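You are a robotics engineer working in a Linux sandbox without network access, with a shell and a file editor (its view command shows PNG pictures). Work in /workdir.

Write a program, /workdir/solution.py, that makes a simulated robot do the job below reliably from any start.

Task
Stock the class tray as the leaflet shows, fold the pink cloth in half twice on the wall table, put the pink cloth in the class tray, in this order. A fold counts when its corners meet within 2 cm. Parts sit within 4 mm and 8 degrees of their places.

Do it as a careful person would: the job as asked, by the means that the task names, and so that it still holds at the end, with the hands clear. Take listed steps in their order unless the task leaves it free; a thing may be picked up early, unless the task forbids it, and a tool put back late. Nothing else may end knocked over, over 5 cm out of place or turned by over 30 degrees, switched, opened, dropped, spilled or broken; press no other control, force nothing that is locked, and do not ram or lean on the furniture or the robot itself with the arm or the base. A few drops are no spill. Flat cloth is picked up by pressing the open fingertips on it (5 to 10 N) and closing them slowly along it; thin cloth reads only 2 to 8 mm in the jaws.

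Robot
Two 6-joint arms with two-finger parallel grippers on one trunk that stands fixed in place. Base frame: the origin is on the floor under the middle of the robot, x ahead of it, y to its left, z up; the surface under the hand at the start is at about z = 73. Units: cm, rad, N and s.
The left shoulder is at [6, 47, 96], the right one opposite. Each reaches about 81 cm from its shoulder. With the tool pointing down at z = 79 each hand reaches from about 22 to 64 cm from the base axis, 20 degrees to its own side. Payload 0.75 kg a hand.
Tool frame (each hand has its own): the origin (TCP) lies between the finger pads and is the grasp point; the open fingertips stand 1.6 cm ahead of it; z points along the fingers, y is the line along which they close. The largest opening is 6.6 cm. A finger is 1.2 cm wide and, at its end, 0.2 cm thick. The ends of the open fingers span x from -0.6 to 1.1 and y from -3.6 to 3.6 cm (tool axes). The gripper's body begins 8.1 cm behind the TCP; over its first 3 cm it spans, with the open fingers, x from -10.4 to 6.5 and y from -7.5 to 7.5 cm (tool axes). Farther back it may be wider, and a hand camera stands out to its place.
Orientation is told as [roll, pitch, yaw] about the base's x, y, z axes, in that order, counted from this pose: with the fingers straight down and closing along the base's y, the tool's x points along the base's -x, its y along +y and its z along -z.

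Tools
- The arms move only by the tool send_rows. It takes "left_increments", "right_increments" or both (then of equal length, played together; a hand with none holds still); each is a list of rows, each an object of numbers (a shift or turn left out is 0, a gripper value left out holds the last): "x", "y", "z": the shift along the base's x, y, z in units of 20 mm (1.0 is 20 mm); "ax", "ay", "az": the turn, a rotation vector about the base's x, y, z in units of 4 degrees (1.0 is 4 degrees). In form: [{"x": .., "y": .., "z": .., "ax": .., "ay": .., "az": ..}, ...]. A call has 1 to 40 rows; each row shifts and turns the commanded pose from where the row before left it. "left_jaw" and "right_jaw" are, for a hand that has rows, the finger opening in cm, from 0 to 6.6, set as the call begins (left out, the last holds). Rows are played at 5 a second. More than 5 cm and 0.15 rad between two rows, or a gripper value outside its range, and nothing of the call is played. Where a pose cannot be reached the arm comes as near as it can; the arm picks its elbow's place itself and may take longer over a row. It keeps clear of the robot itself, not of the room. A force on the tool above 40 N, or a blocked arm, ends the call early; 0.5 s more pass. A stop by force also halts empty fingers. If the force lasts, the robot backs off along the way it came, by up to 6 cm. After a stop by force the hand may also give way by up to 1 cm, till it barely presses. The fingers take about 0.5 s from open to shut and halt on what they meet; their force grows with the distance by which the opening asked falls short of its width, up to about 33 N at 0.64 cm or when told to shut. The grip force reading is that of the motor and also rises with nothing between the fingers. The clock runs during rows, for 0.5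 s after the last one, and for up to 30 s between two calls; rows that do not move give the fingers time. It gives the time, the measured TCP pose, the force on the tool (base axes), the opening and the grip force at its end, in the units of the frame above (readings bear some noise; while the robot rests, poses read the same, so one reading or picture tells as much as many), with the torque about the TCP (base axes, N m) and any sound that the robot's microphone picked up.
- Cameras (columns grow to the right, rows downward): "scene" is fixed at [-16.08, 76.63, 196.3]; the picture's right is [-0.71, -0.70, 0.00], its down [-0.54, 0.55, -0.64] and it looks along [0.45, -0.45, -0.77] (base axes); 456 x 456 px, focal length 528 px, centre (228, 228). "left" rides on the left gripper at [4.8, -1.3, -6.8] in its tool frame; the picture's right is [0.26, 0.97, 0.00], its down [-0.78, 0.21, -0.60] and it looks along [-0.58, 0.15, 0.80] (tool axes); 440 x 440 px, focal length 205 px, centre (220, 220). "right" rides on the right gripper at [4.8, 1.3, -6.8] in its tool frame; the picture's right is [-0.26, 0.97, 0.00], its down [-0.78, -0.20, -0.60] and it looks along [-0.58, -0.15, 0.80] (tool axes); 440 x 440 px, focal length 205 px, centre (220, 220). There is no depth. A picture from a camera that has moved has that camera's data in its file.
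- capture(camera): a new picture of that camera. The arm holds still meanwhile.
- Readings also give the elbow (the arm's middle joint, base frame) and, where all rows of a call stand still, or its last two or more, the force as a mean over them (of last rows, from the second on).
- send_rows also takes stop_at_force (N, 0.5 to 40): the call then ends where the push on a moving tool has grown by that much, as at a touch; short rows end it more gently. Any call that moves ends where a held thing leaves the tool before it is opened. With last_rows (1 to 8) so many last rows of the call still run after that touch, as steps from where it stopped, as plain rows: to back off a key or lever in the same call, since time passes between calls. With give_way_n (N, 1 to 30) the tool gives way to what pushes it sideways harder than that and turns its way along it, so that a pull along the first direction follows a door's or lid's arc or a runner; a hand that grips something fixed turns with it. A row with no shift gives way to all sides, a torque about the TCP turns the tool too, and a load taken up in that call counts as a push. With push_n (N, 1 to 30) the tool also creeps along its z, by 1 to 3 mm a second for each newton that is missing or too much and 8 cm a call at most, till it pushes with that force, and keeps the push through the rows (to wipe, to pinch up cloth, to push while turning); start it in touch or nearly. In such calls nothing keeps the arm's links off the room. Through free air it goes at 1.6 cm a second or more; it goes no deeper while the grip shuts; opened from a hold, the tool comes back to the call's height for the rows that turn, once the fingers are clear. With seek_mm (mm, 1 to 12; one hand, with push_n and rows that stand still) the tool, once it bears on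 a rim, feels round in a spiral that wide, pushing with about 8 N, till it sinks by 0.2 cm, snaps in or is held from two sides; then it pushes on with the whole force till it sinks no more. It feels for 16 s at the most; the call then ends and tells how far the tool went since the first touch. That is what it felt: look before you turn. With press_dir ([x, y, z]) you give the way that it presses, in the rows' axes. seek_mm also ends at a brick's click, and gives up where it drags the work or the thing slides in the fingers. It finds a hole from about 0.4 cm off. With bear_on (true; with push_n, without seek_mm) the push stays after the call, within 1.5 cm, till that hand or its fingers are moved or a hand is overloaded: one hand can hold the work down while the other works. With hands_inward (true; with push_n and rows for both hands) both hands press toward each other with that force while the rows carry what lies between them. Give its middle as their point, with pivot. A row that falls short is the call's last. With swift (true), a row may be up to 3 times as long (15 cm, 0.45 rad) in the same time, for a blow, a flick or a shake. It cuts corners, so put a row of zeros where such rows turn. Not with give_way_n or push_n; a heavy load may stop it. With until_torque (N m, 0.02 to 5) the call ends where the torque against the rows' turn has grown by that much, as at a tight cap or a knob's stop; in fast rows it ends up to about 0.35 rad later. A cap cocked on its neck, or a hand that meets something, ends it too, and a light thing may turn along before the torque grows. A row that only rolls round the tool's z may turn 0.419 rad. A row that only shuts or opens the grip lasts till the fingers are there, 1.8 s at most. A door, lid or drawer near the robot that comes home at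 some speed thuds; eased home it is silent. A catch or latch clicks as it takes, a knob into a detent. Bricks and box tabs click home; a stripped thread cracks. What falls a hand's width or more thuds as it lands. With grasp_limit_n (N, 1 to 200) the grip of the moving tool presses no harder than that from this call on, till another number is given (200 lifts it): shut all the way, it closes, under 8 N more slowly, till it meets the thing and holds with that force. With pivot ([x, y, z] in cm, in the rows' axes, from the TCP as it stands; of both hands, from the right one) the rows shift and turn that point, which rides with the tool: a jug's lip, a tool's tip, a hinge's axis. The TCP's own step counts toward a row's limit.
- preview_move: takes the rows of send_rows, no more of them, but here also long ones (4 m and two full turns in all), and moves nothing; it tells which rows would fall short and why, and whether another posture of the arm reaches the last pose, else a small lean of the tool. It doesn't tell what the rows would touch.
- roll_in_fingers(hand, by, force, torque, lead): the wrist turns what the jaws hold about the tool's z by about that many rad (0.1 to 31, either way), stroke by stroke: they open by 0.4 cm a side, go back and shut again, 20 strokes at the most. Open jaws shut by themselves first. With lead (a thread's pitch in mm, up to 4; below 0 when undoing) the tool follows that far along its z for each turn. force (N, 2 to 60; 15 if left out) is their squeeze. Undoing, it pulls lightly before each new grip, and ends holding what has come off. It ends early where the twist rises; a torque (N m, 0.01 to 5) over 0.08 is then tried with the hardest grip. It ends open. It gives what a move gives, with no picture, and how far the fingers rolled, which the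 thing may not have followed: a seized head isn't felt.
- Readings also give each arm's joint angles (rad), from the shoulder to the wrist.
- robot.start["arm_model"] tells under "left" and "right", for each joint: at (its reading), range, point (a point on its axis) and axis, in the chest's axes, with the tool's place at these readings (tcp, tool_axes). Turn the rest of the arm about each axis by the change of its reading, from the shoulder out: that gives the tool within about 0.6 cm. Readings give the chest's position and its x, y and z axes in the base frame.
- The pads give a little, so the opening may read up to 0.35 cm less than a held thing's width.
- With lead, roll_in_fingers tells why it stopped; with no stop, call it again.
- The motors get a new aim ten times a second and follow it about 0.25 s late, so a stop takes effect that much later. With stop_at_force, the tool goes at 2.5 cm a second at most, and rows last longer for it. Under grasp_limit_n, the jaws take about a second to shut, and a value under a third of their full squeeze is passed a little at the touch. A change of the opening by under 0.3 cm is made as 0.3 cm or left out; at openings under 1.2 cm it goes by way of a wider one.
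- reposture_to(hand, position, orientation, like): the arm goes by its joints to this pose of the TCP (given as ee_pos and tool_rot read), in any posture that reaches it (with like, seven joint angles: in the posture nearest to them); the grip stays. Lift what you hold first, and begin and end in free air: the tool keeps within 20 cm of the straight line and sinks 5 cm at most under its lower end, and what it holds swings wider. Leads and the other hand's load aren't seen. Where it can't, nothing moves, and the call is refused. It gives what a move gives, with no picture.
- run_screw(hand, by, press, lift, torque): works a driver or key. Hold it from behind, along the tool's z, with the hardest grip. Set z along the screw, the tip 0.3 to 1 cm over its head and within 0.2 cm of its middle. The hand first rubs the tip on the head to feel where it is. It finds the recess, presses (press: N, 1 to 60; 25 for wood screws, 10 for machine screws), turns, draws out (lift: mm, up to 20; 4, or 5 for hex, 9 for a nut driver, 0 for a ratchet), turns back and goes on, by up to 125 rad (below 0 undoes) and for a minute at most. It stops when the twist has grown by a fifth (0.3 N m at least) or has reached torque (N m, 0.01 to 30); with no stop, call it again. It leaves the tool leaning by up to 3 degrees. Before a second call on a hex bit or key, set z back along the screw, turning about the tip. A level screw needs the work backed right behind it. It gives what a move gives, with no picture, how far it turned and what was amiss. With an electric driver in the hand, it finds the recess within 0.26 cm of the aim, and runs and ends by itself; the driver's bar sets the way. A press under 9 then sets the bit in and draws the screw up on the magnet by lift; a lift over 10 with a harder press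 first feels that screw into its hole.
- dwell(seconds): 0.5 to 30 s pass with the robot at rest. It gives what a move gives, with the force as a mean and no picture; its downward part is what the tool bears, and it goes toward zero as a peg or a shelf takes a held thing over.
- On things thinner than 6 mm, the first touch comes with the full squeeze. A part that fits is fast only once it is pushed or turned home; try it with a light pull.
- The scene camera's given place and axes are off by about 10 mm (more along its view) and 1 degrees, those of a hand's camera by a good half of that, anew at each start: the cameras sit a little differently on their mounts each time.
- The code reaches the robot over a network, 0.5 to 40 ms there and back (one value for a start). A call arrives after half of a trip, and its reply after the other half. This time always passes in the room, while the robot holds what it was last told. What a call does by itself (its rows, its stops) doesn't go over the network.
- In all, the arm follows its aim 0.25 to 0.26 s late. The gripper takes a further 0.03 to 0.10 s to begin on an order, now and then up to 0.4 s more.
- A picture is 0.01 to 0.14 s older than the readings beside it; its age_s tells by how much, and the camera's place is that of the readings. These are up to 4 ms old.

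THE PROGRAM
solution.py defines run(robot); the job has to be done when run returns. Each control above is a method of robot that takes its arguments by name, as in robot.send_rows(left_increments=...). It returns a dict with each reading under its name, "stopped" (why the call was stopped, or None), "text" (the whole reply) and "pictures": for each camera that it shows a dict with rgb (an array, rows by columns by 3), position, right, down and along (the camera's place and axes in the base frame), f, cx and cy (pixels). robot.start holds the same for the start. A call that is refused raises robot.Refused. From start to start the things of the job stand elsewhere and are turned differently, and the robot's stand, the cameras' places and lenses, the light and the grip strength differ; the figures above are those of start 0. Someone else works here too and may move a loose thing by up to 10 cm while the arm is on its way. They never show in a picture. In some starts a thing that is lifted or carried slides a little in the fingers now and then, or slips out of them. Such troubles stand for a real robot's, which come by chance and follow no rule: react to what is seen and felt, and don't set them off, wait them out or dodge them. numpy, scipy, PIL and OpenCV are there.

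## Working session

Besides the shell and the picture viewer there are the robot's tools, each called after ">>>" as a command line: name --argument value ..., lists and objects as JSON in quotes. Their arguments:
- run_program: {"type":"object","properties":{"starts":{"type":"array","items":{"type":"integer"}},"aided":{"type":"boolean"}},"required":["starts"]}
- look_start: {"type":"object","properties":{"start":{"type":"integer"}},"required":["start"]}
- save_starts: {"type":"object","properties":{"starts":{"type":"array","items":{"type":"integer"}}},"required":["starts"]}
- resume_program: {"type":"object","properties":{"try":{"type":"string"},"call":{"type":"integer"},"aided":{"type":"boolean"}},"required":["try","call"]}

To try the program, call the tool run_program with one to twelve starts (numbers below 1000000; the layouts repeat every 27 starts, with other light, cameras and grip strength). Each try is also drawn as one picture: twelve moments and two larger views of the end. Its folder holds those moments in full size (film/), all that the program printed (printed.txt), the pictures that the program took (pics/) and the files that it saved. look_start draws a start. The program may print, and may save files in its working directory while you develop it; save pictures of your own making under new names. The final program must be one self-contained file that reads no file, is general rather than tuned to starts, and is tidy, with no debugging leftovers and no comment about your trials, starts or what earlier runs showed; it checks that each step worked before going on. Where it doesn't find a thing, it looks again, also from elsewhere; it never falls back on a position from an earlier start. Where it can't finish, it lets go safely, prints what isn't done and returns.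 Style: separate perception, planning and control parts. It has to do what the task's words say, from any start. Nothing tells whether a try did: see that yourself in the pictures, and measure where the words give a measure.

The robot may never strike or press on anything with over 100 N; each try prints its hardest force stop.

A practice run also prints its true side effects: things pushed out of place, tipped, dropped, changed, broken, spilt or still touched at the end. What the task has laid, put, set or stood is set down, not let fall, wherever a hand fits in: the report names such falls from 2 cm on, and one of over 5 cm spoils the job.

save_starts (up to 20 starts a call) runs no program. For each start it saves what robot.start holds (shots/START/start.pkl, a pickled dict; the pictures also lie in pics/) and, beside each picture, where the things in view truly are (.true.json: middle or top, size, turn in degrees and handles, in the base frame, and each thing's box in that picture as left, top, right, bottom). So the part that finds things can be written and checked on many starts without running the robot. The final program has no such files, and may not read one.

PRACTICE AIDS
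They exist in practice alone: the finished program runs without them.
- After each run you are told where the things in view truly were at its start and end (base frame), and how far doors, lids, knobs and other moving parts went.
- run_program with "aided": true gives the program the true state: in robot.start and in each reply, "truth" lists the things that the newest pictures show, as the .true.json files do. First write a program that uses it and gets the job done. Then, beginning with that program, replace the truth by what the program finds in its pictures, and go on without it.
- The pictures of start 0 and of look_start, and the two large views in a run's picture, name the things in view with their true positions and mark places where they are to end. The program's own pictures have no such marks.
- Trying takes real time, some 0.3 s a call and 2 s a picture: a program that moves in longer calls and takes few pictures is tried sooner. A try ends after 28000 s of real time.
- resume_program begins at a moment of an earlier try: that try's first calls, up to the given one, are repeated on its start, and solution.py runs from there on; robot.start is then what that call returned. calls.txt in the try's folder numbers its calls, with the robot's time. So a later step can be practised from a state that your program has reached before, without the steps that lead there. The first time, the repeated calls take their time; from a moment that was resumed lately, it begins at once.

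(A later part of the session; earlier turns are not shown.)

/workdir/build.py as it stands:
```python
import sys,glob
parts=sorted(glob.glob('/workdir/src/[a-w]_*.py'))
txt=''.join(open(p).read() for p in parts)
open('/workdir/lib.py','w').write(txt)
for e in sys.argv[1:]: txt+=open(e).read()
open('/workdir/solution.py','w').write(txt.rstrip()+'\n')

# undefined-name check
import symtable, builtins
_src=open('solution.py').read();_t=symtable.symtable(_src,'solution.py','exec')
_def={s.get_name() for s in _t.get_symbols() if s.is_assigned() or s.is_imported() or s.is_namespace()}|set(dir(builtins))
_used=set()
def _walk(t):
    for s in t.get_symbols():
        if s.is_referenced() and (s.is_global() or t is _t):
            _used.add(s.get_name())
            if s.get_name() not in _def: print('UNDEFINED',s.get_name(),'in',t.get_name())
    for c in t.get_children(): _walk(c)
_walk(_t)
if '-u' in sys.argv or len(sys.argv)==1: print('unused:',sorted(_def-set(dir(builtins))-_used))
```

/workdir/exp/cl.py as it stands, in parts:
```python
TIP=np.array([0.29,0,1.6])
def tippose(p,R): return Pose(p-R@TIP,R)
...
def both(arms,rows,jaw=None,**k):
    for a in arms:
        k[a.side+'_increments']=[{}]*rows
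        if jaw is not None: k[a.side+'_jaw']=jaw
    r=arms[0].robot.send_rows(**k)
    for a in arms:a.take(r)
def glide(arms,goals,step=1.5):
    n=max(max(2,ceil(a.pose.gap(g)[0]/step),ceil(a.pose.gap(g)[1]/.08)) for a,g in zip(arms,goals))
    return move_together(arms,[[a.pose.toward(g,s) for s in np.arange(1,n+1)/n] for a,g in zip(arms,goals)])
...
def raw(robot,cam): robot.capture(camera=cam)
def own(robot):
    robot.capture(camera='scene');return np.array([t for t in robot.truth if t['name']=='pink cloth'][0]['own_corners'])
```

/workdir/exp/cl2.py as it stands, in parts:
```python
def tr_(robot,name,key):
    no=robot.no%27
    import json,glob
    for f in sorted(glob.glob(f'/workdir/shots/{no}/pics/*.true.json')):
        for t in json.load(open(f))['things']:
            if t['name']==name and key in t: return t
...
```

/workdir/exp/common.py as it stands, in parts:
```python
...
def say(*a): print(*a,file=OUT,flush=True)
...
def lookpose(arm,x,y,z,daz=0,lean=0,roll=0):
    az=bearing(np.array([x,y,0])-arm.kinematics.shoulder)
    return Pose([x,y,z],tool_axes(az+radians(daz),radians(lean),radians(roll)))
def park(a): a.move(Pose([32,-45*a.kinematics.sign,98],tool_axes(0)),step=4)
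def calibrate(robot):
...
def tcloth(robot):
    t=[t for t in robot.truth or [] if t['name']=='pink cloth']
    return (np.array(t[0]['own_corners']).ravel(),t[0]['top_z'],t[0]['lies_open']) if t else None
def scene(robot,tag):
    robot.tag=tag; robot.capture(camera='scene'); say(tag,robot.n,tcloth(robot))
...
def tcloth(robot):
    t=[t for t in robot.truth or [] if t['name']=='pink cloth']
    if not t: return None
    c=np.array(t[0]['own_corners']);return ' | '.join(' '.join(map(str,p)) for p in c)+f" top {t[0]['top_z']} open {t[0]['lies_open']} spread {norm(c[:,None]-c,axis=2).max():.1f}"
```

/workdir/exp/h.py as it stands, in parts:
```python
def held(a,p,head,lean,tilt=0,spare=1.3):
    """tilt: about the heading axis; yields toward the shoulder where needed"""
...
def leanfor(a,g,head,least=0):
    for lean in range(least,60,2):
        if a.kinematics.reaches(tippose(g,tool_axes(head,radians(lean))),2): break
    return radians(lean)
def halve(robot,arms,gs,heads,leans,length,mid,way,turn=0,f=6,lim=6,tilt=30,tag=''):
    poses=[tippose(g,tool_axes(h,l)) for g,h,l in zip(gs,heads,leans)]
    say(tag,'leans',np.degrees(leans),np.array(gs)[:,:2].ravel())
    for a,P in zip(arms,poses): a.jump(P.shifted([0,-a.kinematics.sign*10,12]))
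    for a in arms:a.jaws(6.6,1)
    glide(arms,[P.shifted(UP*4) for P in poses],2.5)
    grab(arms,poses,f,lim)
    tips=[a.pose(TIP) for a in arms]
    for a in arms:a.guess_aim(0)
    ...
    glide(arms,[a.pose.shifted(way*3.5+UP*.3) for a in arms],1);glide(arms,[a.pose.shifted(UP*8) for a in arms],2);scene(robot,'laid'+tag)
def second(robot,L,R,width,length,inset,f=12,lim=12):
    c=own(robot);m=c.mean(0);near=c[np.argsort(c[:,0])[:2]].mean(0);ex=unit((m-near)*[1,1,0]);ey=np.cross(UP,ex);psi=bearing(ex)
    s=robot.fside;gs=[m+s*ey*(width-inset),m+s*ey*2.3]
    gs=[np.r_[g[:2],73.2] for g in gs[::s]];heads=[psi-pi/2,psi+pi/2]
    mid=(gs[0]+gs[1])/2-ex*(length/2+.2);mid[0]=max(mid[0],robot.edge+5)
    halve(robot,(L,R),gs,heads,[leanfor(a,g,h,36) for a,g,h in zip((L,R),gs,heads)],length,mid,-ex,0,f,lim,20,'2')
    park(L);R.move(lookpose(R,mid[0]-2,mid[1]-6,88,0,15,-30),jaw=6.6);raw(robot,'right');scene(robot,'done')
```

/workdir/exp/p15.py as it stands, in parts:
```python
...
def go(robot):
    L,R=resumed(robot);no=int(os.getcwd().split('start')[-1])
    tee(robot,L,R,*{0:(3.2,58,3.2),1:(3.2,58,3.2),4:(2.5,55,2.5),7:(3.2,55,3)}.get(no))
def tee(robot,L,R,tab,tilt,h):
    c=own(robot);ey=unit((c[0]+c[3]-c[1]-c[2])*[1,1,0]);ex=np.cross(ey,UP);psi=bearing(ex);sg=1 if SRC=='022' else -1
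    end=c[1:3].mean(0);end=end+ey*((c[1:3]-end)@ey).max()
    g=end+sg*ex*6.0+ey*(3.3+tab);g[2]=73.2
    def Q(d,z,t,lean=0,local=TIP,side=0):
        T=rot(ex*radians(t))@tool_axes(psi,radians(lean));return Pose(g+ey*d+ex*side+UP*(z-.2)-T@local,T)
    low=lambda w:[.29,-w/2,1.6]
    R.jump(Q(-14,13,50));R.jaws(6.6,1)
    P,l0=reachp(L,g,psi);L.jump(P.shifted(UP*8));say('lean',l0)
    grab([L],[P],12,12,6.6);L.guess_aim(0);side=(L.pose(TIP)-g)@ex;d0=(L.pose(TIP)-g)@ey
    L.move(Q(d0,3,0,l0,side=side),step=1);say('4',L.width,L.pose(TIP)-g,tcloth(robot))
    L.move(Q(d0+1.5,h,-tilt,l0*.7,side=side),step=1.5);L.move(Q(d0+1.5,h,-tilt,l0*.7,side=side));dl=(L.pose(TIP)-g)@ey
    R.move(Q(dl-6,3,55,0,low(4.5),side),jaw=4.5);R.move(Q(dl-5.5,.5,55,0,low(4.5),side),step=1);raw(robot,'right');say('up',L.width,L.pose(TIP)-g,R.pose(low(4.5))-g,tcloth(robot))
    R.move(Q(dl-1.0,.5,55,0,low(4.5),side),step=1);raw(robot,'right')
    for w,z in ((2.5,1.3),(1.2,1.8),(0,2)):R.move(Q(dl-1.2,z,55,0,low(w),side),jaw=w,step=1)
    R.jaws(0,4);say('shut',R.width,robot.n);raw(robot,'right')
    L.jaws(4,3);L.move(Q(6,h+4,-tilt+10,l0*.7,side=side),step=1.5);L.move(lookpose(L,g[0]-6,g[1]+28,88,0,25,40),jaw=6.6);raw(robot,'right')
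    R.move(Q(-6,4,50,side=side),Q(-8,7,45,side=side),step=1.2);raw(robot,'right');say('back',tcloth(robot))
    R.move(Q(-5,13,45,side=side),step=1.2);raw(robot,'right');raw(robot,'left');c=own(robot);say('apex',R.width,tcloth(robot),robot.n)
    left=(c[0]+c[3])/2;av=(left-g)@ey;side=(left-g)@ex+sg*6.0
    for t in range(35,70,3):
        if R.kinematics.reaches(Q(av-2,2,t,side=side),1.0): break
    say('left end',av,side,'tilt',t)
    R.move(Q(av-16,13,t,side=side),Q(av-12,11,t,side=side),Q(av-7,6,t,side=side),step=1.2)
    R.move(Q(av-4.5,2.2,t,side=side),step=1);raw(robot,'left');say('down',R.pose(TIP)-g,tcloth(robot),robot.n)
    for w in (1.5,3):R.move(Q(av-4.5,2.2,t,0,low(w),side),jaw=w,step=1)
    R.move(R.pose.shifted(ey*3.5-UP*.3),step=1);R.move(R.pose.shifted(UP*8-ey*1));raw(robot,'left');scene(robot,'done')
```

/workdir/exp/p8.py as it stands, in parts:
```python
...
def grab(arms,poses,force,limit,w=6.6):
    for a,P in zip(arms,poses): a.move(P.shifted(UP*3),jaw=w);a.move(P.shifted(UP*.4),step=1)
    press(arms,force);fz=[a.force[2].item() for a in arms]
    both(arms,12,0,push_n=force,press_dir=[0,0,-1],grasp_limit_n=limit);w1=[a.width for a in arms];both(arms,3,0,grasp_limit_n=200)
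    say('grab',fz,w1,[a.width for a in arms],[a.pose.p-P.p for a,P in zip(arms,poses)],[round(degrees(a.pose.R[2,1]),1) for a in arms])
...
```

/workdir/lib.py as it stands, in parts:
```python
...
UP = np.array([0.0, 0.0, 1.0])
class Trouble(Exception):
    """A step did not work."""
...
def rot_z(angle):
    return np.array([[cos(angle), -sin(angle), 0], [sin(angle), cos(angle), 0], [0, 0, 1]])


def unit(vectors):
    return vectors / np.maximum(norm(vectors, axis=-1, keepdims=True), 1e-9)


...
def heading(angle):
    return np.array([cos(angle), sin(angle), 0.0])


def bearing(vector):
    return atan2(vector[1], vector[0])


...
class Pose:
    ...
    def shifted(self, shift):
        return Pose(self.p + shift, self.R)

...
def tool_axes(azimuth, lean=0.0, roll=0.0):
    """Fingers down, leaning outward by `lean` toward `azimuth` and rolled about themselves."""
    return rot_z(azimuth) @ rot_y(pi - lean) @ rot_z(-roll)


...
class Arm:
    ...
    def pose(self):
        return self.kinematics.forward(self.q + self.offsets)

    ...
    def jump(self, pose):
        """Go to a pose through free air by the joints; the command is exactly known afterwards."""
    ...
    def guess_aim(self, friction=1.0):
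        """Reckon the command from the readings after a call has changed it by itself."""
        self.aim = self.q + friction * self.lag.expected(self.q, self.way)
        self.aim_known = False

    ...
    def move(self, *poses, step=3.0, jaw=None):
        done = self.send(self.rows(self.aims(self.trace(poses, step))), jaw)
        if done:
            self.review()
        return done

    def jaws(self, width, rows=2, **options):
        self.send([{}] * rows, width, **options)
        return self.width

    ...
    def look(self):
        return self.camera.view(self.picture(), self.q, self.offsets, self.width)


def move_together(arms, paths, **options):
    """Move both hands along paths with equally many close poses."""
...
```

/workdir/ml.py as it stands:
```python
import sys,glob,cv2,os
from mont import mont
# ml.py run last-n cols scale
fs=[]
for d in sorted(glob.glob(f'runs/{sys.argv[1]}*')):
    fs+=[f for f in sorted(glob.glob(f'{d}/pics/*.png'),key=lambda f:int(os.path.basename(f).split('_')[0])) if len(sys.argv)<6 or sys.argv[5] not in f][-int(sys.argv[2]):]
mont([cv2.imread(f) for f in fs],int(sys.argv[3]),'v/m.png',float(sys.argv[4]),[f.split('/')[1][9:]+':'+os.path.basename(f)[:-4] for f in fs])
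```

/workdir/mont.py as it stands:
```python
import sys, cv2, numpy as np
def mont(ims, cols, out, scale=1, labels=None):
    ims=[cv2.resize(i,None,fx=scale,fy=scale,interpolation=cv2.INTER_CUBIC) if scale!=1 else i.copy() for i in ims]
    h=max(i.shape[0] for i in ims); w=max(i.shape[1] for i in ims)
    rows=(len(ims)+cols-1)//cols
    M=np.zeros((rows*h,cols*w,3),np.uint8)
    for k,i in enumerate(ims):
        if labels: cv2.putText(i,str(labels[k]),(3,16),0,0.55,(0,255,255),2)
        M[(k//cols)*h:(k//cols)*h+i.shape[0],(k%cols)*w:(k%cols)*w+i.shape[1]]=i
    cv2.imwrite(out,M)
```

View /workdir/v/m.png

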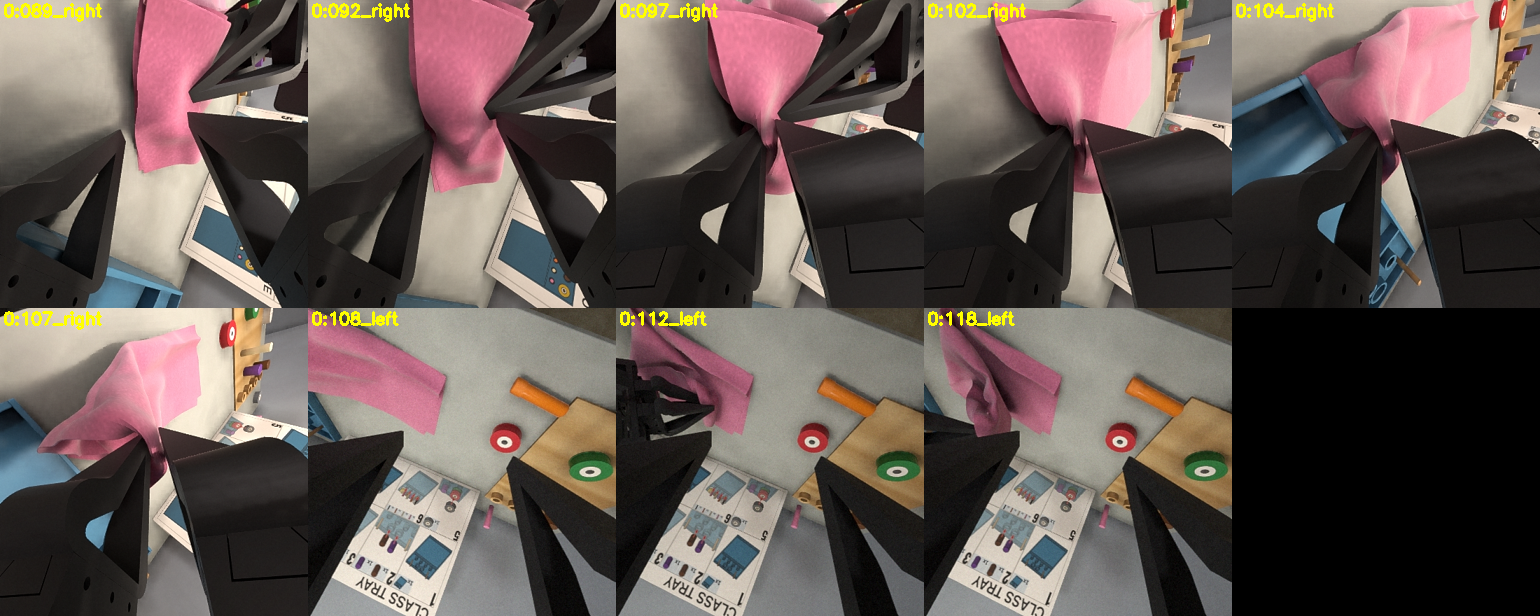

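```bash
cd /workdir; python - <<'E'
s=open('exp/p15.py').read()
a=s.index("    L.move(Q(d0+1.5,h");b=s.index("    R.move(Q(-5,13,45")
s=s[:a]+'''    L.move(Q(d0+4,h,-tilt,l0*.7,side=side),step=1.5);L.move(Q(d0+4,h,-tilt,l0*.7,side=side));dl=(L.pose(TIP)-g)@ey;h=L.pose(TIP)[2]-73
    R.move(Q(dl-7,h,tilt,0,TIP,side),jaw=5.5);R.move(Q(dl-6.5,h-1.5,tilt,0,TIP,side),step=1);raw(robot,'right');say('up',L.width,L.pose(TIP)-g,R.pose(TIP)-g,tcloth(robot))
    R.move(Q(dl-1.2,h-1.2,tilt,0,TIP,side),step=1);raw(robot,'right')
    R.jaws(0,6);say('shut',R.width,robot.n);raw(robot,'right')
    L.jaws(3,3);R.move(Q(dl-6,4,55,side=side),step=1);L.move(Q(dl+6,h+4,-tilt+10,l0*.7,side=side),step=1.5);L.move(lookpose(L,g[0]-6,g[1]+28,88,0,25,40),jaw=6.6);raw(robot,'right')
    R.move(Q(-8,4,50,side=side),Q(-10,6,45,side=side),step=1.2);raw(robot,'right');say('back',tcloth(robot))
'''+s[b:].replace("Q(-5,13,45","Q(-8,13,45")
s=s.replace("{0:(3.2,58,3.2),1:(3.2,58,3.2),4:(2.5,55,2.5),7:(3.2,55,3)}","{0:(2.5,68,6),1:(2.5,68,6),4:(2,68,6),7:(2,68,6)}")
open('exp/p15.py','w').write(s)
E
python build.py exp/common.py exp/cl.py exp/cl2.py exp/p8.py exp/f1.py exp/p15.py
```

```text
(no output)
```

>>> resume_program --try "032_start0" --call 54 --aided true

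```text
start 0: the program ran to its end; ended at 138 s after 41 calls; force stops 0; side effects: none; picture: runs/038_start0/film.png
truly, at the start (base frame, cm): class tray middle [53.4, -29.7, 76.4], turned -93.0 degrees; ribbon spool middle [43.7, 37.9, 74.5], turned 152.0 degrees; ribbon spool middle [48.1, 51.1, 74.2], turned -62.0 degrees; ribbon spool middle [45.3, 25.8, 73.9], turned 90.0 degrees; ribbon spool middle [36.4, 48.5, 74.4], turned -161.0 degrees; ribbon spool middle [73.2, 49.2, 73.9], turned -35.0 degrees; stamen tube middle [35.3, 34.2, 76.4], turned -33.0 degrees; stamen tube middle [38.0, 26.5, 73.9], turned 175.0 degrees; stamen tube middle [51.9, 33.8, 77.0], turned -110.0 degrees; stamen tube middle [72.5, 34.0, 76.4], turned -66.0 degrees; tint pot middle [57.7, 36.3, 75.7], turned -70.0 degrees; tint pot middle [59.5, 43.9, 75.7], turned 123.0 degrees; pink cloth middle [49.1, 2.8, 73.1], its own corners [[35.4, 19.5, 73.1], [35.0, -13.7, 73.1], [62.6, -13.5, 73.1], [63.2, 18.7, 73.1]], 98% lying open; wall table top [56.0, 5.0, 73.0], turned -90.0 degrees; class tray top [47.6, -29.4, 73.5], turned -93.0 degrees
truly, at the end (base frame, cm): class tray middle [53.5, -25.9, 76.4], turned -101.0 degrees; ribbon spool middle [43.7, 37.9, 74.5], turned 152.0 degrees; ribbon spool middle [48.1, 51.1, 74.2], turned -62.0 degrees; ribbon spool middle [45.3, 25.8, 73.9], turned 90.0 degrees; ribbon spool middle [36.4, 48.5, 74.4], turned -161.0 degrees; ribbon spool middle [73.2, 49.2, 73.9], turned -35.0 degrees; stamen tube middle [35.3, 34.2, 76.4], turned -33.0 degrees; stamen tube middle [38.0, 26.5, 73.9], turned 175.0 degrees; stamen tube middle [51.9, 33.8, 77.0], turned -110.0 degrees; stamen tube middle [72.5, 34.0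, 76.4], turned -66.0 degrees; tint pot middle [57.7, 36.3, 75.7], turned -70.0 degrees; tint pot middle [59.5, 43.9, 75.7], turned 123.0 degrees; pink cloth middle [44.1, 1.8, 73.6], its own corners [[52.6, 8.9, 73.1], [49.3, 7.0, 74.8], [50.9, 8.7, 73.3], [52.8, 8.0, 73.1]], 26% lying open; wall table top [56.0, 5.0, 73.0], turned -90.0 degrees; class tray top [47.8, -24.8, 73.5], turned -101.0 degrees; leaflet middle [72.6, 7.3, 87.7], turned -88.0 degrees
```

```bash
cd /workdir; cat runs/038_start0/out.txt; python ml.py 038 10 5 0.7 scene
```

```text
lean 30
grab [8.6] [0.28] [0.28] [array([ 0.44, -0.86,  0.15])] [-0.6]
4 0.28 [ 0.31 -1.13  2.71] 53.3 19.4 73.1 | 47.2 -14.0 73.1 | 47.4 -14.0 73.1 | 53.5 18.7 73.1 top 75.5 open 0.48 spread 34.0
up 0.28 [0.86 3.22 5.28] [ 0.64 -2.95  5.08] 53.4 15.2 73.1 | 47.8 -7.0 76.4 | 47.9 -7.1 76.4 | 53.7 14.3 73.1 top 81.1 open 0.34 spread 23.2
shut 0.31 20
back 52.9 11.2 73.1 | 43.3 -19.6 78.0 | 44.8 -20.4 79.7 | 53.1 10.3 73.1 top 80.7 open 0.45 spread 33.3
apex 0.19 52.3 8.6 73.1 | 42.0 -17.3 84.6 | 43.8 -18.9 86.1 | 52.6 7.7 73.1 top 87.7 open 0.39 spread 31.6 32
left end 16.898687512902146 1.0441641731590234 tilt 35
down [ 3.08 11.88  1.25] 52.6 8.9 73.1 | 48.1 2.5 74.5 | 49.5 2.4 76.3 | 52.8 8.0 73.1 top 77.0 open 0.26 spread 7.9 35
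done 41 52.6 8.9 73.1 | 49.3 7.0 74.8 | 50.9 8.7 73.3 | 52.8 8.0 73.1 top 77.8 open 0.26 spread 4.2
```

View /workdir/v/m.png

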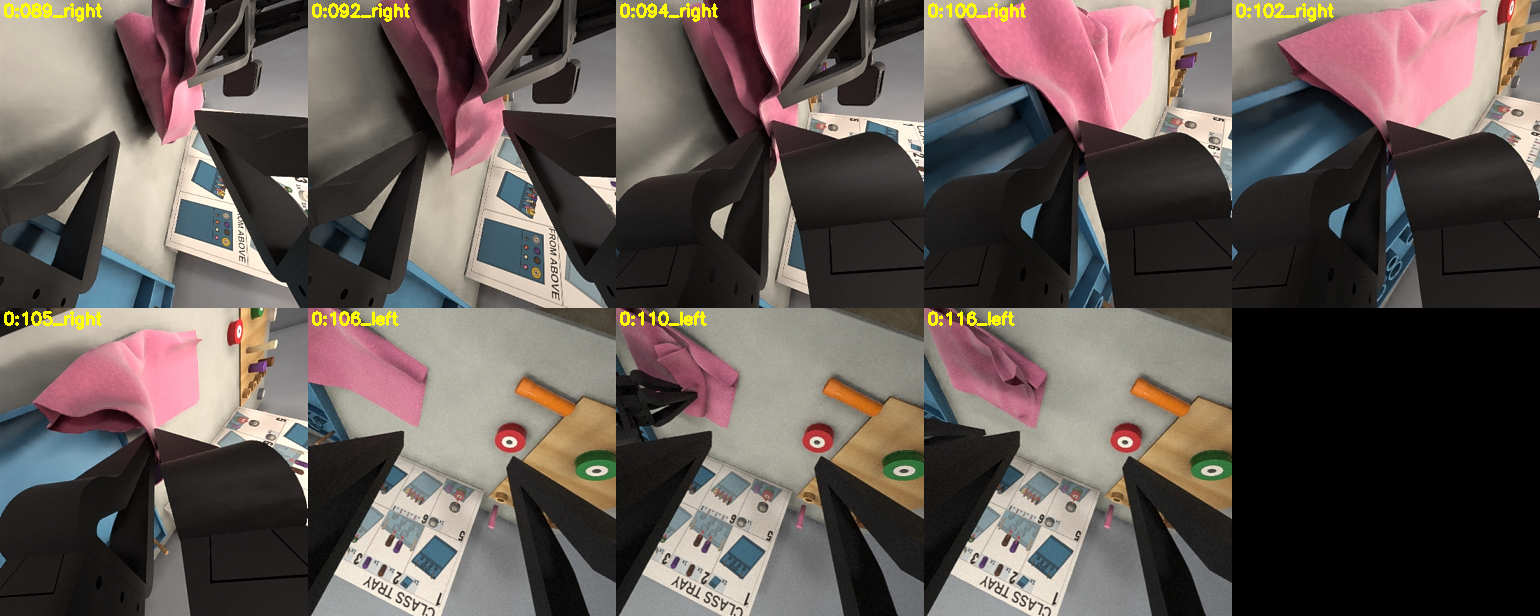

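```bash
cd /workdir; python - <<'E'
s=open('exp/h.py').read()
a=s.index('def halve');b=s.index('def second')
s=s[:a]+'''def halve(robot,arms,gs,heads,leans,length,mid,way,turn=0,f=6,lim=6,tilt=30,tag='',stretch=0):
    poses=[tippose(g,tool_axes(h,l)) for g,h,l in zip(gs,heads,leans)]
    say(tag,'leans',np.degrees(leans),np.array(gs)[:,:2].ravel())
    for a,P in zip(arms,poses): a.jump(P.shifted([0,-a.kinematics.sign*20,12]))
    for a in arms:a.jaws(6.6,1)
    glide(arms,[P.shifted(UP*4) for P in poses],2.5)
    grab(arms,poses,f,lim)
    for a in arms:a.guess_aim(0)
    glide(arms,[a.pose.shifted(UP*3) for a in arms],1);glide(arms,[P.shifted(UP*5) for P in poses],1)
    for a in arms:a.look()
    scene(robot,'tent'+tag);say([a.width for a in arms],[a.pose(TIP) for a in arms])
    c0=(gs[0]+gs[1])/2;half=(gs[0]-gs[1])/2*[1,1,0];half+=unit(half)*stretch/2
    sweep=6+(length-2.9)/.8;top=mid-way*sweep+UP*(length+2);c1=c0+UP*(length+3)
    def pose(i,c,s,t):
        h=heads[i]+turn*s;sg=np.sign(np.cross(heading(h),-UP)@-way)
        return held(arms[i],c+(1-2*i)*rot_z(turn*s)@half,h,leans[i]*(1-s*(turn!=0)),t*sg)
    def run_(keys): 
        paths=[[pose(i,*k) for k in keys] for i in (0,1)]
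        ok=move_together(arms,paths)
        for a,p in zip(arms,paths):
            if norm(a.pose.p-p[-1].p)>1.5: say('short',a.side,a.pose.p-p[-1].p,a.reply['text'][-300:].replace('\\n',' ')[:100]);raise Trouble()
        say('  lt',[a.lt for a in arms],[a.pose.p-p[-1].p for a,p in zip(arms,paths)])
    run_([(c0+UP*z,0,0) for z in np.linspace(6,length+3,8)])
    n=max(8,int(abs(turn)/.045),int(norm(top-c1)/1.2))
    run_([(c1+(top-c1)*s,s,0) for s in (1-np.cos(np.linspace(0,pi,n)))/2]);both(arms,4)
    for a in arms:a.look()
    scene(robot,'hang'+tag)
    run_([(mid-way*sweep*(1-s)+UP*np.interp(s*sweep,[0,6,sweep],[length+.8,length-1.6,1.3]),1,s*radians(tilt)) for s in np.linspace(0,1,25)])
    scene(robot,'down'+tag);both(arms,3,2.5)
    glide(arms,[a.pose.shifted(way*3.5+UP*.3) for a in arms],1);glide(arms,[a.pose.shifted(UP*8) for a in arms],2);scene(robot,'laid'+tag)
def inline(robot,L,R,wf=10.6,wo=1.5,f=12,lim=12,stretch=.5):
    c=own(robot);ey=unit((c[0]+c[3]-c[1]-c[2])*[1,1,0]);ex=np.cross(ey,UP);psi=bearing(ex);m=c.mean(0)
    inner=max(0,(c[:2].mean(0)-m)@ex,(c[2:].mean(0)-m)@ex)
    gs=[m-ex*(inner+wo),m-ex*wf];gs=[np.r_[g[:2],73.2] for g in gs]
    arms=(L,R) if m[1]>0 else (R,L)
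    lf=leanfor(arms[0],gs[0],psi);ln=leanfor(arms[1],gs[1],psi,int(degrees(lf))+30)
    for a in arms: a.move(a.pose.shifted([0,-a.kinematics.sign*10,6]))
    mid=(gs[0]+gs[1])/2-ey*9
    halve(robot,arms,gs,[psi,psi],[lf,ln],13.6,mid,-ey,0,f,lim,15,'2',stretch)
    glide(arms,[a.pose.shifted([0,-a.kinematics.sign*20,6]) for a in arms],3)
    park(L);R.move(lookpose(R,mid[0]-5,mid[1]-2,88,0,15,-30),jaw=6.6);raw(robot,'right');scene(robot,'done')
'''
open('exp/h.py','w').write(s)
E
cat > exp/p17.py <<'E'
SRC=''
def go(robot):
    no=int(os.getcwd().split('start')[-1]);robot.no=no%27
    L,R,c=calibrate(robot);NL,NR,FR,FL=c;yaw=bearing(FL+FR-NL-NR);ex=heading(yaw);ey=np.cross(UP,ex)
    rim=tr_(robot,'class tray','centre')['centre'][1]+11.5;edge=28.15 if no in(3,7,12,21) else 33.15
    y=max(rim+19.5,3)
    gs=[(NL+FL)/2-ey*2.2,(NR+FR)/2+ey*2.2];hs=[yaw-pi/2,yaw+pi/2]
    halve(robot,(L,R),gs,hs,[leanfor(a,g,h) for a,g,h in zip((L,R),gs,hs)],10.85,np.array([max(edge,31.5)+3.5,y,73.1]),-heading(0),-yaw,tilt=35,stretch=-.5)
    say('resume',robot.n)
    inline(robot,L,R)
E
python build.py exp/common.py exp/cl.py exp/cl2.py exp/p8.py exp/h.py exp/p17.py
```

```text
(no output)
```

>>> run_program --starts '[0,1,7,12]' --aided true

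```text
start 0: the program ran to its end; ended at 115 s after 87 calls; force stops 0; side effects: class cloth is still touched; picture: runs/039_start0/film.png
truly, at the start (base frame, cm): class tray middle [53.4, -29.7, 76.4], turned -93.0 degrees; ribbon spool middle [43.7, 37.9, 74.5], turned 152.0 degrees; ribbon spool middle [48.1, 51.1, 74.2], turned -62.0 degrees; ribbon spool middle [45.3, 25.8, 73.9], turned 90.0 degrees; ribbon spool middle [36.4, 48.5, 74.4], turned -161.0 degrees; ribbon spool middle [73.2, 49.2, 73.9], turned -35.0 degrees; stamen tube middle [35.3, 34.2, 76.4], turned -33.0 degrees; stamen tube middle [38.0, 26.5, 73.9], turned 175.0 degrees; stamen tube middle [51.9, 33.8, 77.0], turned -110.0 degrees; stamen tube middle [72.5, 34.0, 76.4], turned -66.0 degrees; tint pot middle [57.7, 36.3, 75.7], turned -70.0 degrees; tint pot middle [59.5, 43.9, 75.7], turned 123.0 degrees; pink cloth middle [49.1, 2.8, 73.1], its own corners [[35.4, 19.5, 73.1], [35.0, -13.7, 73.1], [62.6, -13.5, 73.1], [63.2, 18.7, 73.1]], 98% lying open; wall table top [56.0, 5.0, 73.0], turned -90.0 degrees; class tray top [47.6, -29.4, 73.5], turned -93.0 degrees
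truly, at the end (base frame, cm): class tray middle [53.4, -29.7, 76.4], turned -93.0 degrees; ribbon spool middle [43.7, 37.9, 74.5], turned 152.0 degrees; ribbon spool middle [48.1, 51.1, 74.2], turned -62.0 degrees; ribbon spool middle [45.3, 25.8, 73.9], turned 90.0 degrees; ribbon spool middle [36.4, 48.5, 74.4], turned -161.0 degrees; ribbon spool middle [73.2, 49.2, 73.9], turned -35.0 degrees; stamen tube middle [35.3, 34.2, 76.4], turned -33.0 degrees; stamen tube middle [38.0, 26.5, 73.9], turned 175.0 degrees; stamen tube middle [51.9, 33.8, 77.0], turned -110.0 degrees; stamen tube middle [72.5, 34.0, 76.4], turned -66.0 degrees; tint pot middle [57.7, 36.3, 75.7], turned -70.0 degrees; tint pot middle [59.5, 43.9, 75.7], turned 123.0 degrees; pink cloth middle [42.9, 3.5, 83.6], its own corners [[48.7, 5.1, 75.3], [48.0, 2.9, 75.2], [48.6, 1.9, 75.7], [48.3, 6.9, 77.6]], 8% lying open; wall table top [56.0, 5.0, 73.0], turned -90.0 degrees; class tray top [47.6, -29.4, 73.5], turned -93.0 degrees; leaflet middle [72.6, 7.3, 87.7], turned -88.0 degrees

start 1: the program ran to its end; ended at 118 s after 87 calls; force stops 0; side effects: class cloth is still touched; picture: runs/039_start1/film.png
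truly, at the start (base frame, cm): class tray middle [58.3, -30.8, 76.4], turned -88.0 degrees; ribbon spool middle [35.8, 43.5, 74.3], turned 88.0 degrees; ribbon spool middle [53.8, 51.9, 73.9], turned 106.0 degrees; ribbon spool middle [40.4, 51.0, 74.2], turned -170.0 degrees; ribbon spool middle [48.6, 32.9, 74.5], turned -166.0 degrees; ribbon spool middle [40.9, 26.0, 73.9], turned -171.0 degrees; stamen tube middle [75.9, 39.3, 76.4], turned 57.0 degrees; stamen tube middle [56.9, 26.5, 73.9], turned 169.0 degrees; stamen tube middle [60.5, 52.0, 76.4], turned 2.0 degrees; stamen tube middle [47.2, 26.2, 76.4], turned -57.0 degrees; tint pot middle [74.5, 48.4, 75.1], turned 117.0 degrees; tint pot middle [53.3, 39.5, 75.7], turned 139.0 degrees; pink cloth middle [51.6, 3.7, 73.1], its own corners [[36.9, 19.6, 73.1], [38.5, -13.7, 73.1], [66.3, -11.8, 73.4], [64.8, 20.3, 73.1]], 100% lying open; wall table top [56.0, 5.0, 73.0], turned -90.0 degrees; class tray top [52.6, -31.0, 73.5], turned -88.0 degrees; parts board middle [52.2, 39.5, 74.1], turned -90.0 degrees
truly, at the end (base frame, cm): class tray middle [58.3, -30.8, 76.4], turned -88.0 degrees; ribbon spool middle [35.8, 43.5, 74.3], turned 88.0 degrees; ribbon spool middle [53.8, 51.9, 73.9], turned 106.0 degrees; ribbon spool middle [40.4, 51.0, 74.2], turned -170.0 degrees; ribbon spool middle [48.6, 32.9, 74.5], turned -166.0 degrees; ribbon spool middle [40.9, 26.0, 73.9], turned -171.0 degrees; stamen tube middle [75.9, 39.3, 76.4], turned 57.0 degrees; stamen tube middle [56.9, 26.5, 73.9], turned 169.0 degrees; stamen tube middle [60.5, 52.0, 76.4], turned 2.0 degrees; stamen tube middle [47.2, 26.2, 76.4], turned -57.0 degrees; tint pot middle [74.5, 48.4, 75.1], turned 117.0 degrees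; tint pot middle [53.3, 39.5, 75.7], turned 139.0 degrees; pink cloth middle [41.7, 13.6, 81.5], its own corners [[46.9, 14.3, 73.1], [46.7, 12.7, 73.1], [47.9, 12.8, 73.1], [47.1, 14.5, 73.1]], 7% lying open; wall table top [56.0, 5.0, 73.0], turned -90.0 degrees; class tray top [52.6, -31.0, 73.5], turned -88.0 degrees; leaflet middle [72.0, 7.3, 87.7], turned -90.0 degrees

start 7: the program ran to its end; ended at 120 s after 92 calls; force stops 0; side effects: class cloth is still touched; picture: runs/039_start7/film.png
truly, at the start (base frame, cm): class tray middle [54.5, -26.7, 76.4], turned -91.0 degrees; ribbon spool middle [42.5, 40.8, 74.5], turned -166.0 degrees; ribbon spool middle [68.8, 44.5, 73.9], turned -164.0 degrees; ribbon spool middle [32.8, 49.5, 74.5], turned 48.0 degrees; ribbon spool middle [31.1, 57.0, 73.9], turned -33.0 degrees; ribbon spool middle [52.8, 47.0, 74.5], turned -5.0 degrees; stamen tube middle [53.0, 30.0, 76.4], turned -48.0 degrees; stamen tube middle [38.2, 56.5, 76.4], turned -63.0 degrees; stamen tube middle [51.9, 41.3, 77.0], turned -133.0 degrees; stamen tube middle [69.1, 54.1, 76.4], turned -60.0 degrees; tint pot middle [43.9, 56.0, 75.1], turned -10.0 degrees; tint pot middle [46.6, 31.4, 74.3], turned 5.0 degrees; pink cloth middle [42.4, 10.4, 73.1], its own corners [[28.1, 26.6, 73.1], [28.8, -6.6, 73.1], [56.5, -5.4, 73.1], [56.0, 26.7, 73.1]], 98% lying open; wall table top [51.1, 10.0, 73.0], turned -90.0 degrees; class tray top [48.8, -26.6, 73.5], turned -91.0 degrees; parts board middle [47.2, 44.5, 74.1], turned -90.0 degrees
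truly, at the end (base frame, cm): class tray middle [54.5, -26.7, 76.4], turned -91.0 degrees; ribbon spool middle [42.5, 40.8, 74.5], turned -166.0 degrees; ribbon spool middle [68.8, 44.5, 73.9], turned -164.0 degrees; ribbon spool middle [32.8, 49.5, 74.5], turned 48.0 degrees; ribbon spool middle [31.1, 57.0, 73.9], turned -33.0 degrees; ribbon spool middle [52.8, 47.0, 74.5], turned -5.0 degrees; stamen tube middle [53.0, 30.0, 76.4], turned -48.0 degrees; stamen tube middle [38.2, 56.5, 76.4], turned -63.0 degrees; stamen tube middle [51.9, 41.3, 77.0], turned -133.0 degrees; stamen tube middle [69.1, 54.1, 76.4], turned -60.0 degrees; tint pot middle [43.9, 56.0, 75.1], turned -10.0 degrees; tint pot middle [46.6, 31.4, 74.3], turned 5.0 degrees; pink cloth middle [39.5, 7.7, 77.3], its own corners [[42.7, 15.7, 73.1], [45.0, 13.5, 73.1], [46.5, 11.6, 73.1], [43.9, 14.2, 73.1]], 16% lying open; wall table top [51.1, 10.0, 73.0], turned -90.0 degrees; class tray top [48.8, -26.6, 73.5], turned -91.0 degrees; leaflet middle [67.4, 8.0, 87.7], turned -88.0 degrees

start 12: the program ran to its end; ended at 119 s after 92 calls; force stops 0; side effects: class cloth is still touched; picture: runs/039_start12/film.png
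truly, at the start (base frame, cm): class tray middle [48.2, -35.5, 76.4], turned -86.0 degrees; ribbon spool middle [29.8, 34.9, 74.2], turned -11.0 degrees; ribbon spool middle [48.6, 43.4, 74.5], turned -15.0 degrees; ribbon spool middle [38.6, 43.8, 74.5], turned 76.0 degrees; ribbon spool middle [47.7, 31.3, 74.5], turned 166.0 degrees; ribbon spool middle [31.6, 21.9, 73.9], turned 3.0 degrees; stamen tube middle [41.2, 49.6, 76.4], turned -75.0 degrees; stamen tube middle [55.3, 27.0, 77.0], turned -83.0 degrees; stamen tube middle [59.6, 34.5, 77.0], turned -83.0 degrees; stamen tube middle [62.9, 47.8, 76.4], turned 81.0 degrees; tint pot middle [66.5, 26.0, 75.1], turned 36.0 degrees; tint pot middle [37.4, 34.1, 75.7], turned 118.0 degrees; pink cloth middle [43.4, -0.2, 73.1], its own corners [[29.8, 16.6, 73.1], [29.2, -16.6, 73.1], [56.8, -16.5, 73.1], [57.6, 15.6, 73.1]], 99% lying open; wall table top [51.0, 0.0, 73.0], turned -90.0 degrees; class tray top [42.4, -36.0, 73.5], turned -86.0 degrees; parts board middle [47.2, 34.5, 74.1], turned -90.0 degrees
truly, at the end (base frame, cm): class tray middle [48.2, -35.5, 76.4], turned -86.0 degrees; ribbon spool middle [29.8, 34.9, 74.2], turned -11.0 degrees; ribbon spool middle [48.6, 43.4, 74.5], turned -15.0 degrees; ribbon spool middle [38.6, 43.8, 74.5], turned 76.0 degrees; ribbon spool middle [47.7, 31.3, 74.5], turned 166.0 degrees; ribbon spool middle [31.6, 21.9, 73.9], turned 3.0 degrees; stamen tube middle [41.2, 49.6, 76.4], turned -75.0 degrees; stamen tube middle [55.3, 27.0, 77.0], turned -83.0 degrees; stamen tube middle [59.6, 34.5, 77.0], turned -83.0 degrees; stamen tube middle [62.9, 47.8, 76.4], turned 81.0 degrees; tint pot middle [66.5, 26.0, 75.1], turned 36.0 degrees; tint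 pot middle [37.4, 34.1, 75.7], turned 118.0 degrees; pink cloth middle [39.8, 9.4, 80.8], its own corners [[43.7, 13.0, 73.1], [43.9, 12.8, 73.1], [45.0, 10.8, 73.1], [43.4, 12.9, 73.1]], 8% lying open; wall table top [51.0, 0.0, 73.0], turned -90.0 degrees; leaflet middle [67.9, 0.0, 87.7], turned -88.0 degrees; parts board middle [47.2, 34.5, 74.1], turned -90.0 degrees
```

```bash
cd /workdir; for d in runs/039*; do echo $d; tail -n +3 $d/out.txt | sed 's/array//g' | cut -c1-200; done
```

```text
runs/039_start0
grab [10.1, 12.5] [0.28, 0.84] [0.28, 0.84] [([-0.05,  0.22, -0.02]), ([ 0.07,  0.21, -0.02])] [0.1, 0.0]
tent 51 41.0 19.8 73.1 | 39.3 -14.2 73.1 | 57.6 -14.6 73.1 | 58.3 18.6 73.1 top 79.7 open 0.67 spread 38.2
[0.28, 0.22] [([49.35, 16.5 , 78.35]), ([ 48.58, -11.8 ,  78.08])]
  lt [([0., 0.]), ([ 0., -0.])] [([-0.32,  0.16, -0.1 ]), ([-0.27, -0.1 , -0.2 ])]
  lt [([0., 0.]), ([ 0.55, -2.81])] [([ 0.12, -0.05, -0.41]), ([ 0.08, -0.05,  0.12])]
hang 57 52.8 19.8 74.5 | 51.6 -13.9 75.0 | 54.8 -13.9 75.4 | 53.6 19.0 74.5 top 87.3 open 0.16 spread 33.8
  lt [([ 0., 35.]), ([  0., -35.])] [([ 0.  , -0.04,  0.25]), ([-0.09,  0.24, -0.03])]
down 59 47.5 20.0 73.1 | 46.8 -13.9 73.1 | 46.9 -13.8 73.1 | 47.7 19.4 73.1 top 75.9 open 0.46 spread 33.9
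laid 63 47.6 20.0 73.1 | 47.0 -13.9 73.1 | 47.1 -13.8 73.1 | 47.8 19.3 73.1 top 75.7 open 0.48 spread 33.9
resume 63
2 leans [ 4. 34.] [45.8   2.93 36.78  3.11]
grab [13.2, 15.1] [0.31, 0.25] [0.25, 0.19] [([ 0.21, -0.38, -0.05]), ([0.45, 0.56, 0.06])] [-0.2, 0.9]
tent2 85 50.9 14.6 73.1 | 48.1 -8.6 73.1 | 48.3 -8.5 73.1 | 51.1 11.8 73.1 top 80.2 open 0.35 spread 23.4
[0.25, 0.19] [([45.37,  3.38, 77.56]), ([36.52,  2.93, 77.88])]
  lt [([ 5.05, -4.46]), ([34.,  0.])] [([-0.04, -0.19,  0.07]), ([0.17, 0.31, 0.24])]
short left [-0.32 -9.9   0.72]  (row 2: the arm would meet the other arm; short by 1.6 cm and 0.035 rad) left joints allow a turn a
n inline
    halve(robot,arms,gs,[psi,psi],[lf,ln],13.6,mid,-ey,0,f,lim,15,'2',stretch)
    ~~~~~^^^^^^^^^^^^^^^^^^^^^^^^^^^^^^^^^^^^^^^^^^^^^^^^^^^^^^^^^^^^^^^^^^^^^
  File "solution.py", line 842, in halve
    run_([(c1+(top-c1)*s,s,0) for s in (1-np.cos(np.linspace(0,pi,n)))/2]);both(arms,4)
    ~~~~^^^^^^^^^^^^^^^^^^^^^^^^^^^^^^^^^^^^^^^^^^^^^^^^^^^^^^^^^^^^^^^^^^
  File "solution.py", line 838, in run_
    if norm(a.pose.p-p[-1].p)>1.5: say('short',a.side,a.pose.p-p[-1].p,a.reply['text'][-300:].replace('\n',' ')[:100]);raise Trouble()
                                                                                                                       ^^^^^^^^^^^^^^^
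<run_path>.Trouble

runs/039_start1
grab [9.9, 8.0] [0.27, 0.28] [0.22, 0.28] [([0.18, 0.13, 0.06]), ([ 0.14,  0.31, -0.09])] [0.1, 0.3]
tent 51 41.7 20.3 73.1 | 42.3 -13.7 73.1 | 61.2 -12.9 73.1 | 59.9 20.3 73.1 top 79.3 open 0.69 spread 38.5
[0.22, 0.27] [([50.44, 18.05, 78.07]), ([ 51.47, -10.85,  77.64])]
  lt [([0., 0.]), ([ 2.31, -1.69])] [([-0.29,  0.08, -0.32]), ([0.09, 0.14, 0.03])]
  lt [([0., 0.]), ([ 0.55, -2.81])] [([-0.04,  0.06, -0.04]), ([ 0.08, -0.13,  0.2 ])]
hang 57 52.7 19.7 74.7 | 52.2 -14.1 75.1 | 52.9 -14.2 75.2 | 53.3 19.0 74.7 top 87.6 open 0.15 spread 33.9
  lt [([ 0., 35.]), ([  0., -35.])] [([-0.05,  0.05,  0.07]), ([-0.05, -0.04,  0.1 ])]
down 59 47.7 19.8 73.1 | 47.3 -14.1 73.1 | 47.4 -14.1 73.1 | 47.8 19.2 73.1 top 75.7 open 0.46 spread 33.9
laid 63 47.7 19.8 73.1 | 47.4 -14.1 73.1 | 47.4 -14.1 73.1 | 47.8 19.2 73.1 top 75.6 open 0.47 spread 33.9
resume 63
2 leans [ 6. 36.] [46.05  2.72 36.98  2.81]
grab [14.1, 15.4] [0.36, 0.29] [0.36, 0.29] [([ 0.4 , -0.26,  0.13]), ([0.65, 0.91, 0.23])] [-0.4, 0.1]
tent2 85 48.7 15.0 73.1 | 48.1 -9.3 73.1 | 48.3 -9.3 73.1 | 48.9 14.5 73.1 top 80.5 open 0.34 spread 24.3
[0.31, 0.27] [([45.7 ,  3.01, 77.72]), ([36.93,  2.83, 78.12])]
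  lt [([ 6.9 , -3.91]), ([36.,  0.])] [([-0.5 ,  0.64, -0.66]), ([-0.26,  0.07,  0.07])]
short left [-0.65  0.63 -1.83]  [14.99, -20.0, 107.09] left joints allow a turn about the tool's z of: [3.665, -2.269] right joints
n inline
    halve(robot,arms,gs,[psi,psi],[lf,ln],13.6,mid,-ey,0,f,lim,15,'2',stretch)
    ~~~~~^^^^^^^^^^^^^^^^^^^^^^^^^^^^^^^^^^^^^^^^^^^^^^^^^^^^^^^^^^^^^^^^^^^^^
  File "solution.py", line 842, in halve
    run_([(c1+(top-c1)*s,s,0) for s in (1-np.cos(np.linspace(0,pi,n)))/2]);both(arms,4)
    ~~~~^^^^^^^^^^^^^^^^^^^^^^^^^^^^^^^^^^^^^^^^^^^^^^^^^^^^^^^^^^^^^^^^^^
  File "solution.py", line 838, in run_
    if norm(a.pose.p-p[-1].p)>1.5: say('short',a.side,a.pose.p-p[-1].p,a.reply['text'][-300:].replace('\n',' ')[:100]);raise Trouble()
                                                                                                                       ^^^^^^^^^^^^^^^
<run_path>.Trouble

runs/039_start12
grab [11.1, 10.4] [0.77, 0.43] [0.77, 0.43] [([ 0.13, -0.2 ,  0.16]), ([0.3 , 0.1 , 0.15])] [0.3, -0.1]
tent 51 33.0 16.4 73.1 | 33.8 -17.5 73.1 | 51.8 -17.7 73.1 | 52.9 15.5 73.1 top 79.3 open 0.71 spread 38.9
[0.19, 0.22] [([43.51, 13.61, 78.22]), ([ 42.57, -14.73,  77.97])]
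  lt [([0., 0.]), ([ 0., -0.])] [([-0.01,  0.01, -0.06]), ([-0.07,  0.06, -0.02])]
  lt [([0., 0.]), ([ 0., -0.])] [([-0.08, -0.08, -0.01]), ([ 0.  , -0.03,  0.18])]
hang 57 50.5 19.7 73.3 | 49.9 -13.9 75.1 | 52.0 -13.7 75.2 | 51.5 19.1 74.7 top 87.3 open 0.13 spread 33.7
  lt [([ 0., 35.]), ([  0., -35.])] [([-0.17, -0.15, -0.07]), ([0.11, 0.08, 0.09])]
down 59 46.8 19.9 73.1 | 46.1 -14.0 73.1 | 46.0 -13.8 73.2 | 45.8 19.4 73.2 top 75.7 open 0.46 spread 33.9
laid 63 46.9 19.9 73.1 | 46.2 -14.0 73.1 | 46.2 -13.8 73.2 | 45.9 19.4 73.2 top 75.3 open 0.48 spread 33.9
resume 63
2 leans [ 2. 32.] [44.55  2.89 35.7   2.94]
grab [13.0, 14.9] [0.29, 0.53] [0.26, 0.31] [([ 0.54, -0.3 ,  0.06]), ([0.73, 1.33, 0.48])] [-0.3, 0.7]
tent2 85 45.5 14.7 73.1 | 46.5 -9.0 73.1 | 46.6 -8.7 73.1 | 44.9 14.9 73.1 top 80.3 open 0.35 spread 24.0
[0.26, 0.24] [([44.22,  3.01, 77.75]), ([35.61,  2.99, 78.13])]
  lt [([ 2.87, -3.91]), ([32.,  0.])] [([-0.48, -0.1 , -0.3 ]), ([0.11, 0.03, 0.15])]
  lt [([2., 0.]), ([33.32, 15.99])] [([-0.19, -0.54,  0.18]), ([ 0.47, -0.42, -0.7 ])]
hang2 91 46.1 13.2 74.7 | 46.5 13.1 74.6 | 47.6 11.3 75.1 | 45.5 13.7 74.9 top 91.4 open 0.07 spread 3.2
short left [-0.13 15.07 11.49] , 0.998, 0.0, 0.648, -0.545, 1.267, 1.403] right_elbow: [14.7, -19.9, 107.29] left joints allow a tu
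^^^^^^^^^^^^^^^^^^^^^^^^^^^^^^^^^^^^^^^^^^^^^
  File "solution.py", line 845, in halve
    run_([(mid-way*sweep*(1-s)+UP*np.interp(s*sweep,[0,6,sweep],[length+.8,length-1.6,1.3]),1,s*radians(tilt)) for s in np.linspace(0,1,25)])
    ~~~~^^^^^^^^^^^^^^^^^^^^^^^^^^^^^^^^^^^^^^^^^^^^^^^^^^^^^^^^^^^^^^^^^^^^^^^^^^^^^^^^^^^^^^^^^^^^^^^^^^^^^^^^^^^^^^^^^^^^^^^^^^^^^^^^^^^^^
  File "solution.py", line 838, in run_
    if norm(a.pose.p-p[-1].p)>1.5: say('short',a.side,a.pose.p-p[-1].p,a.reply['text'][-300:].replace('\n',' ')[:100]);raise Trouble()
                                                                                                                       ^^^^^^^^^^^^^^^
<run_path>.Trouble

runs/039_start7
grab [12.2, 9.7] [0.4, 0.29] [0.4, 0.25] [([ 0.55, -0.23,  0.14]), ([ 0.24,  0.18, -0.02])] [0.2, -0.1]
tent 51 33.2 27.2 73.1 | 34.3 -6.8 73.1 | 51.7 -6.1 73.1 | 51.3 27.1 73.1 top 79.8 open 0.67 spread 38.1
[0.22, 0.25] [([42.67, 24.2 , 78.02]), ([42.9 , -4.04, 78.51])]
  lt [([0., 0.]), ([ 0., -0.])] [([ 0.01, -0.21, -0.02]), ([0.12, 0.09, 0.09])]
  lt [([0., 0.]), ([ 0.35, -1.68])] [([-0.08,  0.08,  0.09]), ([ 0.09, -0.15,  0.3 ])]
hang 57 50.5 21.7 74.8 | 50.3 -12.1 75.2 | 51.5 -11.9 75.4 | 51.1 21.1 74.8 top 87.6 open 0.14 spread 33.8
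  lt [([ 0., 35.]), ([  0., -35.])] [([0.01, 0.07, 0.06]), ([-0.03,  0.34, -0.11])]
down 59 45.4 21.8 73.1 | 45.6 -12.1 73.1 | 45.9 -12.1 73.2 | 45.6 21.3 73.1 top 75.6 open 0.47 spread 33.9
laid 63 45.5 21.8 73.1 | 45.7 -12.1 73.1 | 46.1 -12.0 73.2 | 45.7 21.3 73.1 top 74.9 open 0.48 spread 33.9
resume 63
2 leans [ 0. 30.] [44.1   4.74 35.15  4.66]
grab [13.5, 14.4] [0.32, 0.32] [0.29, 0.29] [([ 0.24, -0.69,  0.16]), ([0.84, 0.99, 0.33])] [-0.5, 0.4]
tent2 85 42.9 18.0 73.1 | 46.5 -6.4 73.1 | 47.5 -6.1 73.1 | 44.4 16.6 73.1 top 80.3 open 0.35 spread 24.7
[0.29, 0.25] [([43.86,  5.08, 77.86]), ([35.19,  4.53, 78.3 ])]
  lt [([ 0.12, -0.56]), ([30.,  0.])] [([-0.05, -0.12,  0.02]), ([ 0.17, -0.05, -0.07])]
  lt [([0., 0.]), ([31.63, 20.56])] [([-0.02, -0.02,  0.08]), ([ 0.3 , -0.22, -0.22])]
hang2 91 43.5 16.8 73.2 | 47.1 14.5 74.6 | 48.0 14.0 75.3 | 44.7 16.7 74.8 top 90.8 open 0.08 spread 5.7
short left [-0.14  9.12  7.78] 7, 0.0, 1.236, -0.628, 0.841, 1.494] right_elbow: [14.01, -23.2, 113.39] left joints allow a turn ab
^^^^^^^^^^^^^^^^^^^^^^^^^^^^^^^^^^^^^^^^^^^^^
  File "solution.py", line 845, in halve
    run_([(mid-way*sweep*(1-s)+UP*np.interp(s*sweep,[0,6,sweep],[length+.8,length-1.6,1.3]),1,s*radians(tilt)) for s in np.linspace(0,1,25)])
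    ~~~~^^^^^^^^^^^^^^^^^^^^^^^^^^^^^^^^^^^^^^^^^^^^^^^^^^^^^^^^^^^^^^^^^^^^^^^^^^^^^^^^^^^^^^^^^^^^^^^^^^^^^^^^^^^^^^^^^^^^^^^^^^^^^^^^^^^^^
  File "solution.py", line 838, in run_
    if norm(a.pose.p-p[-1].p)>1.5: say('short',a.side,a.pose.p-p[-1].p,a.reply['text'][-300:].replace('\n',' ')[:100]);raise Trouble()
                                                                                                                       ^^^^^^^^^^^^^^^
<run_path>.Trouble
```

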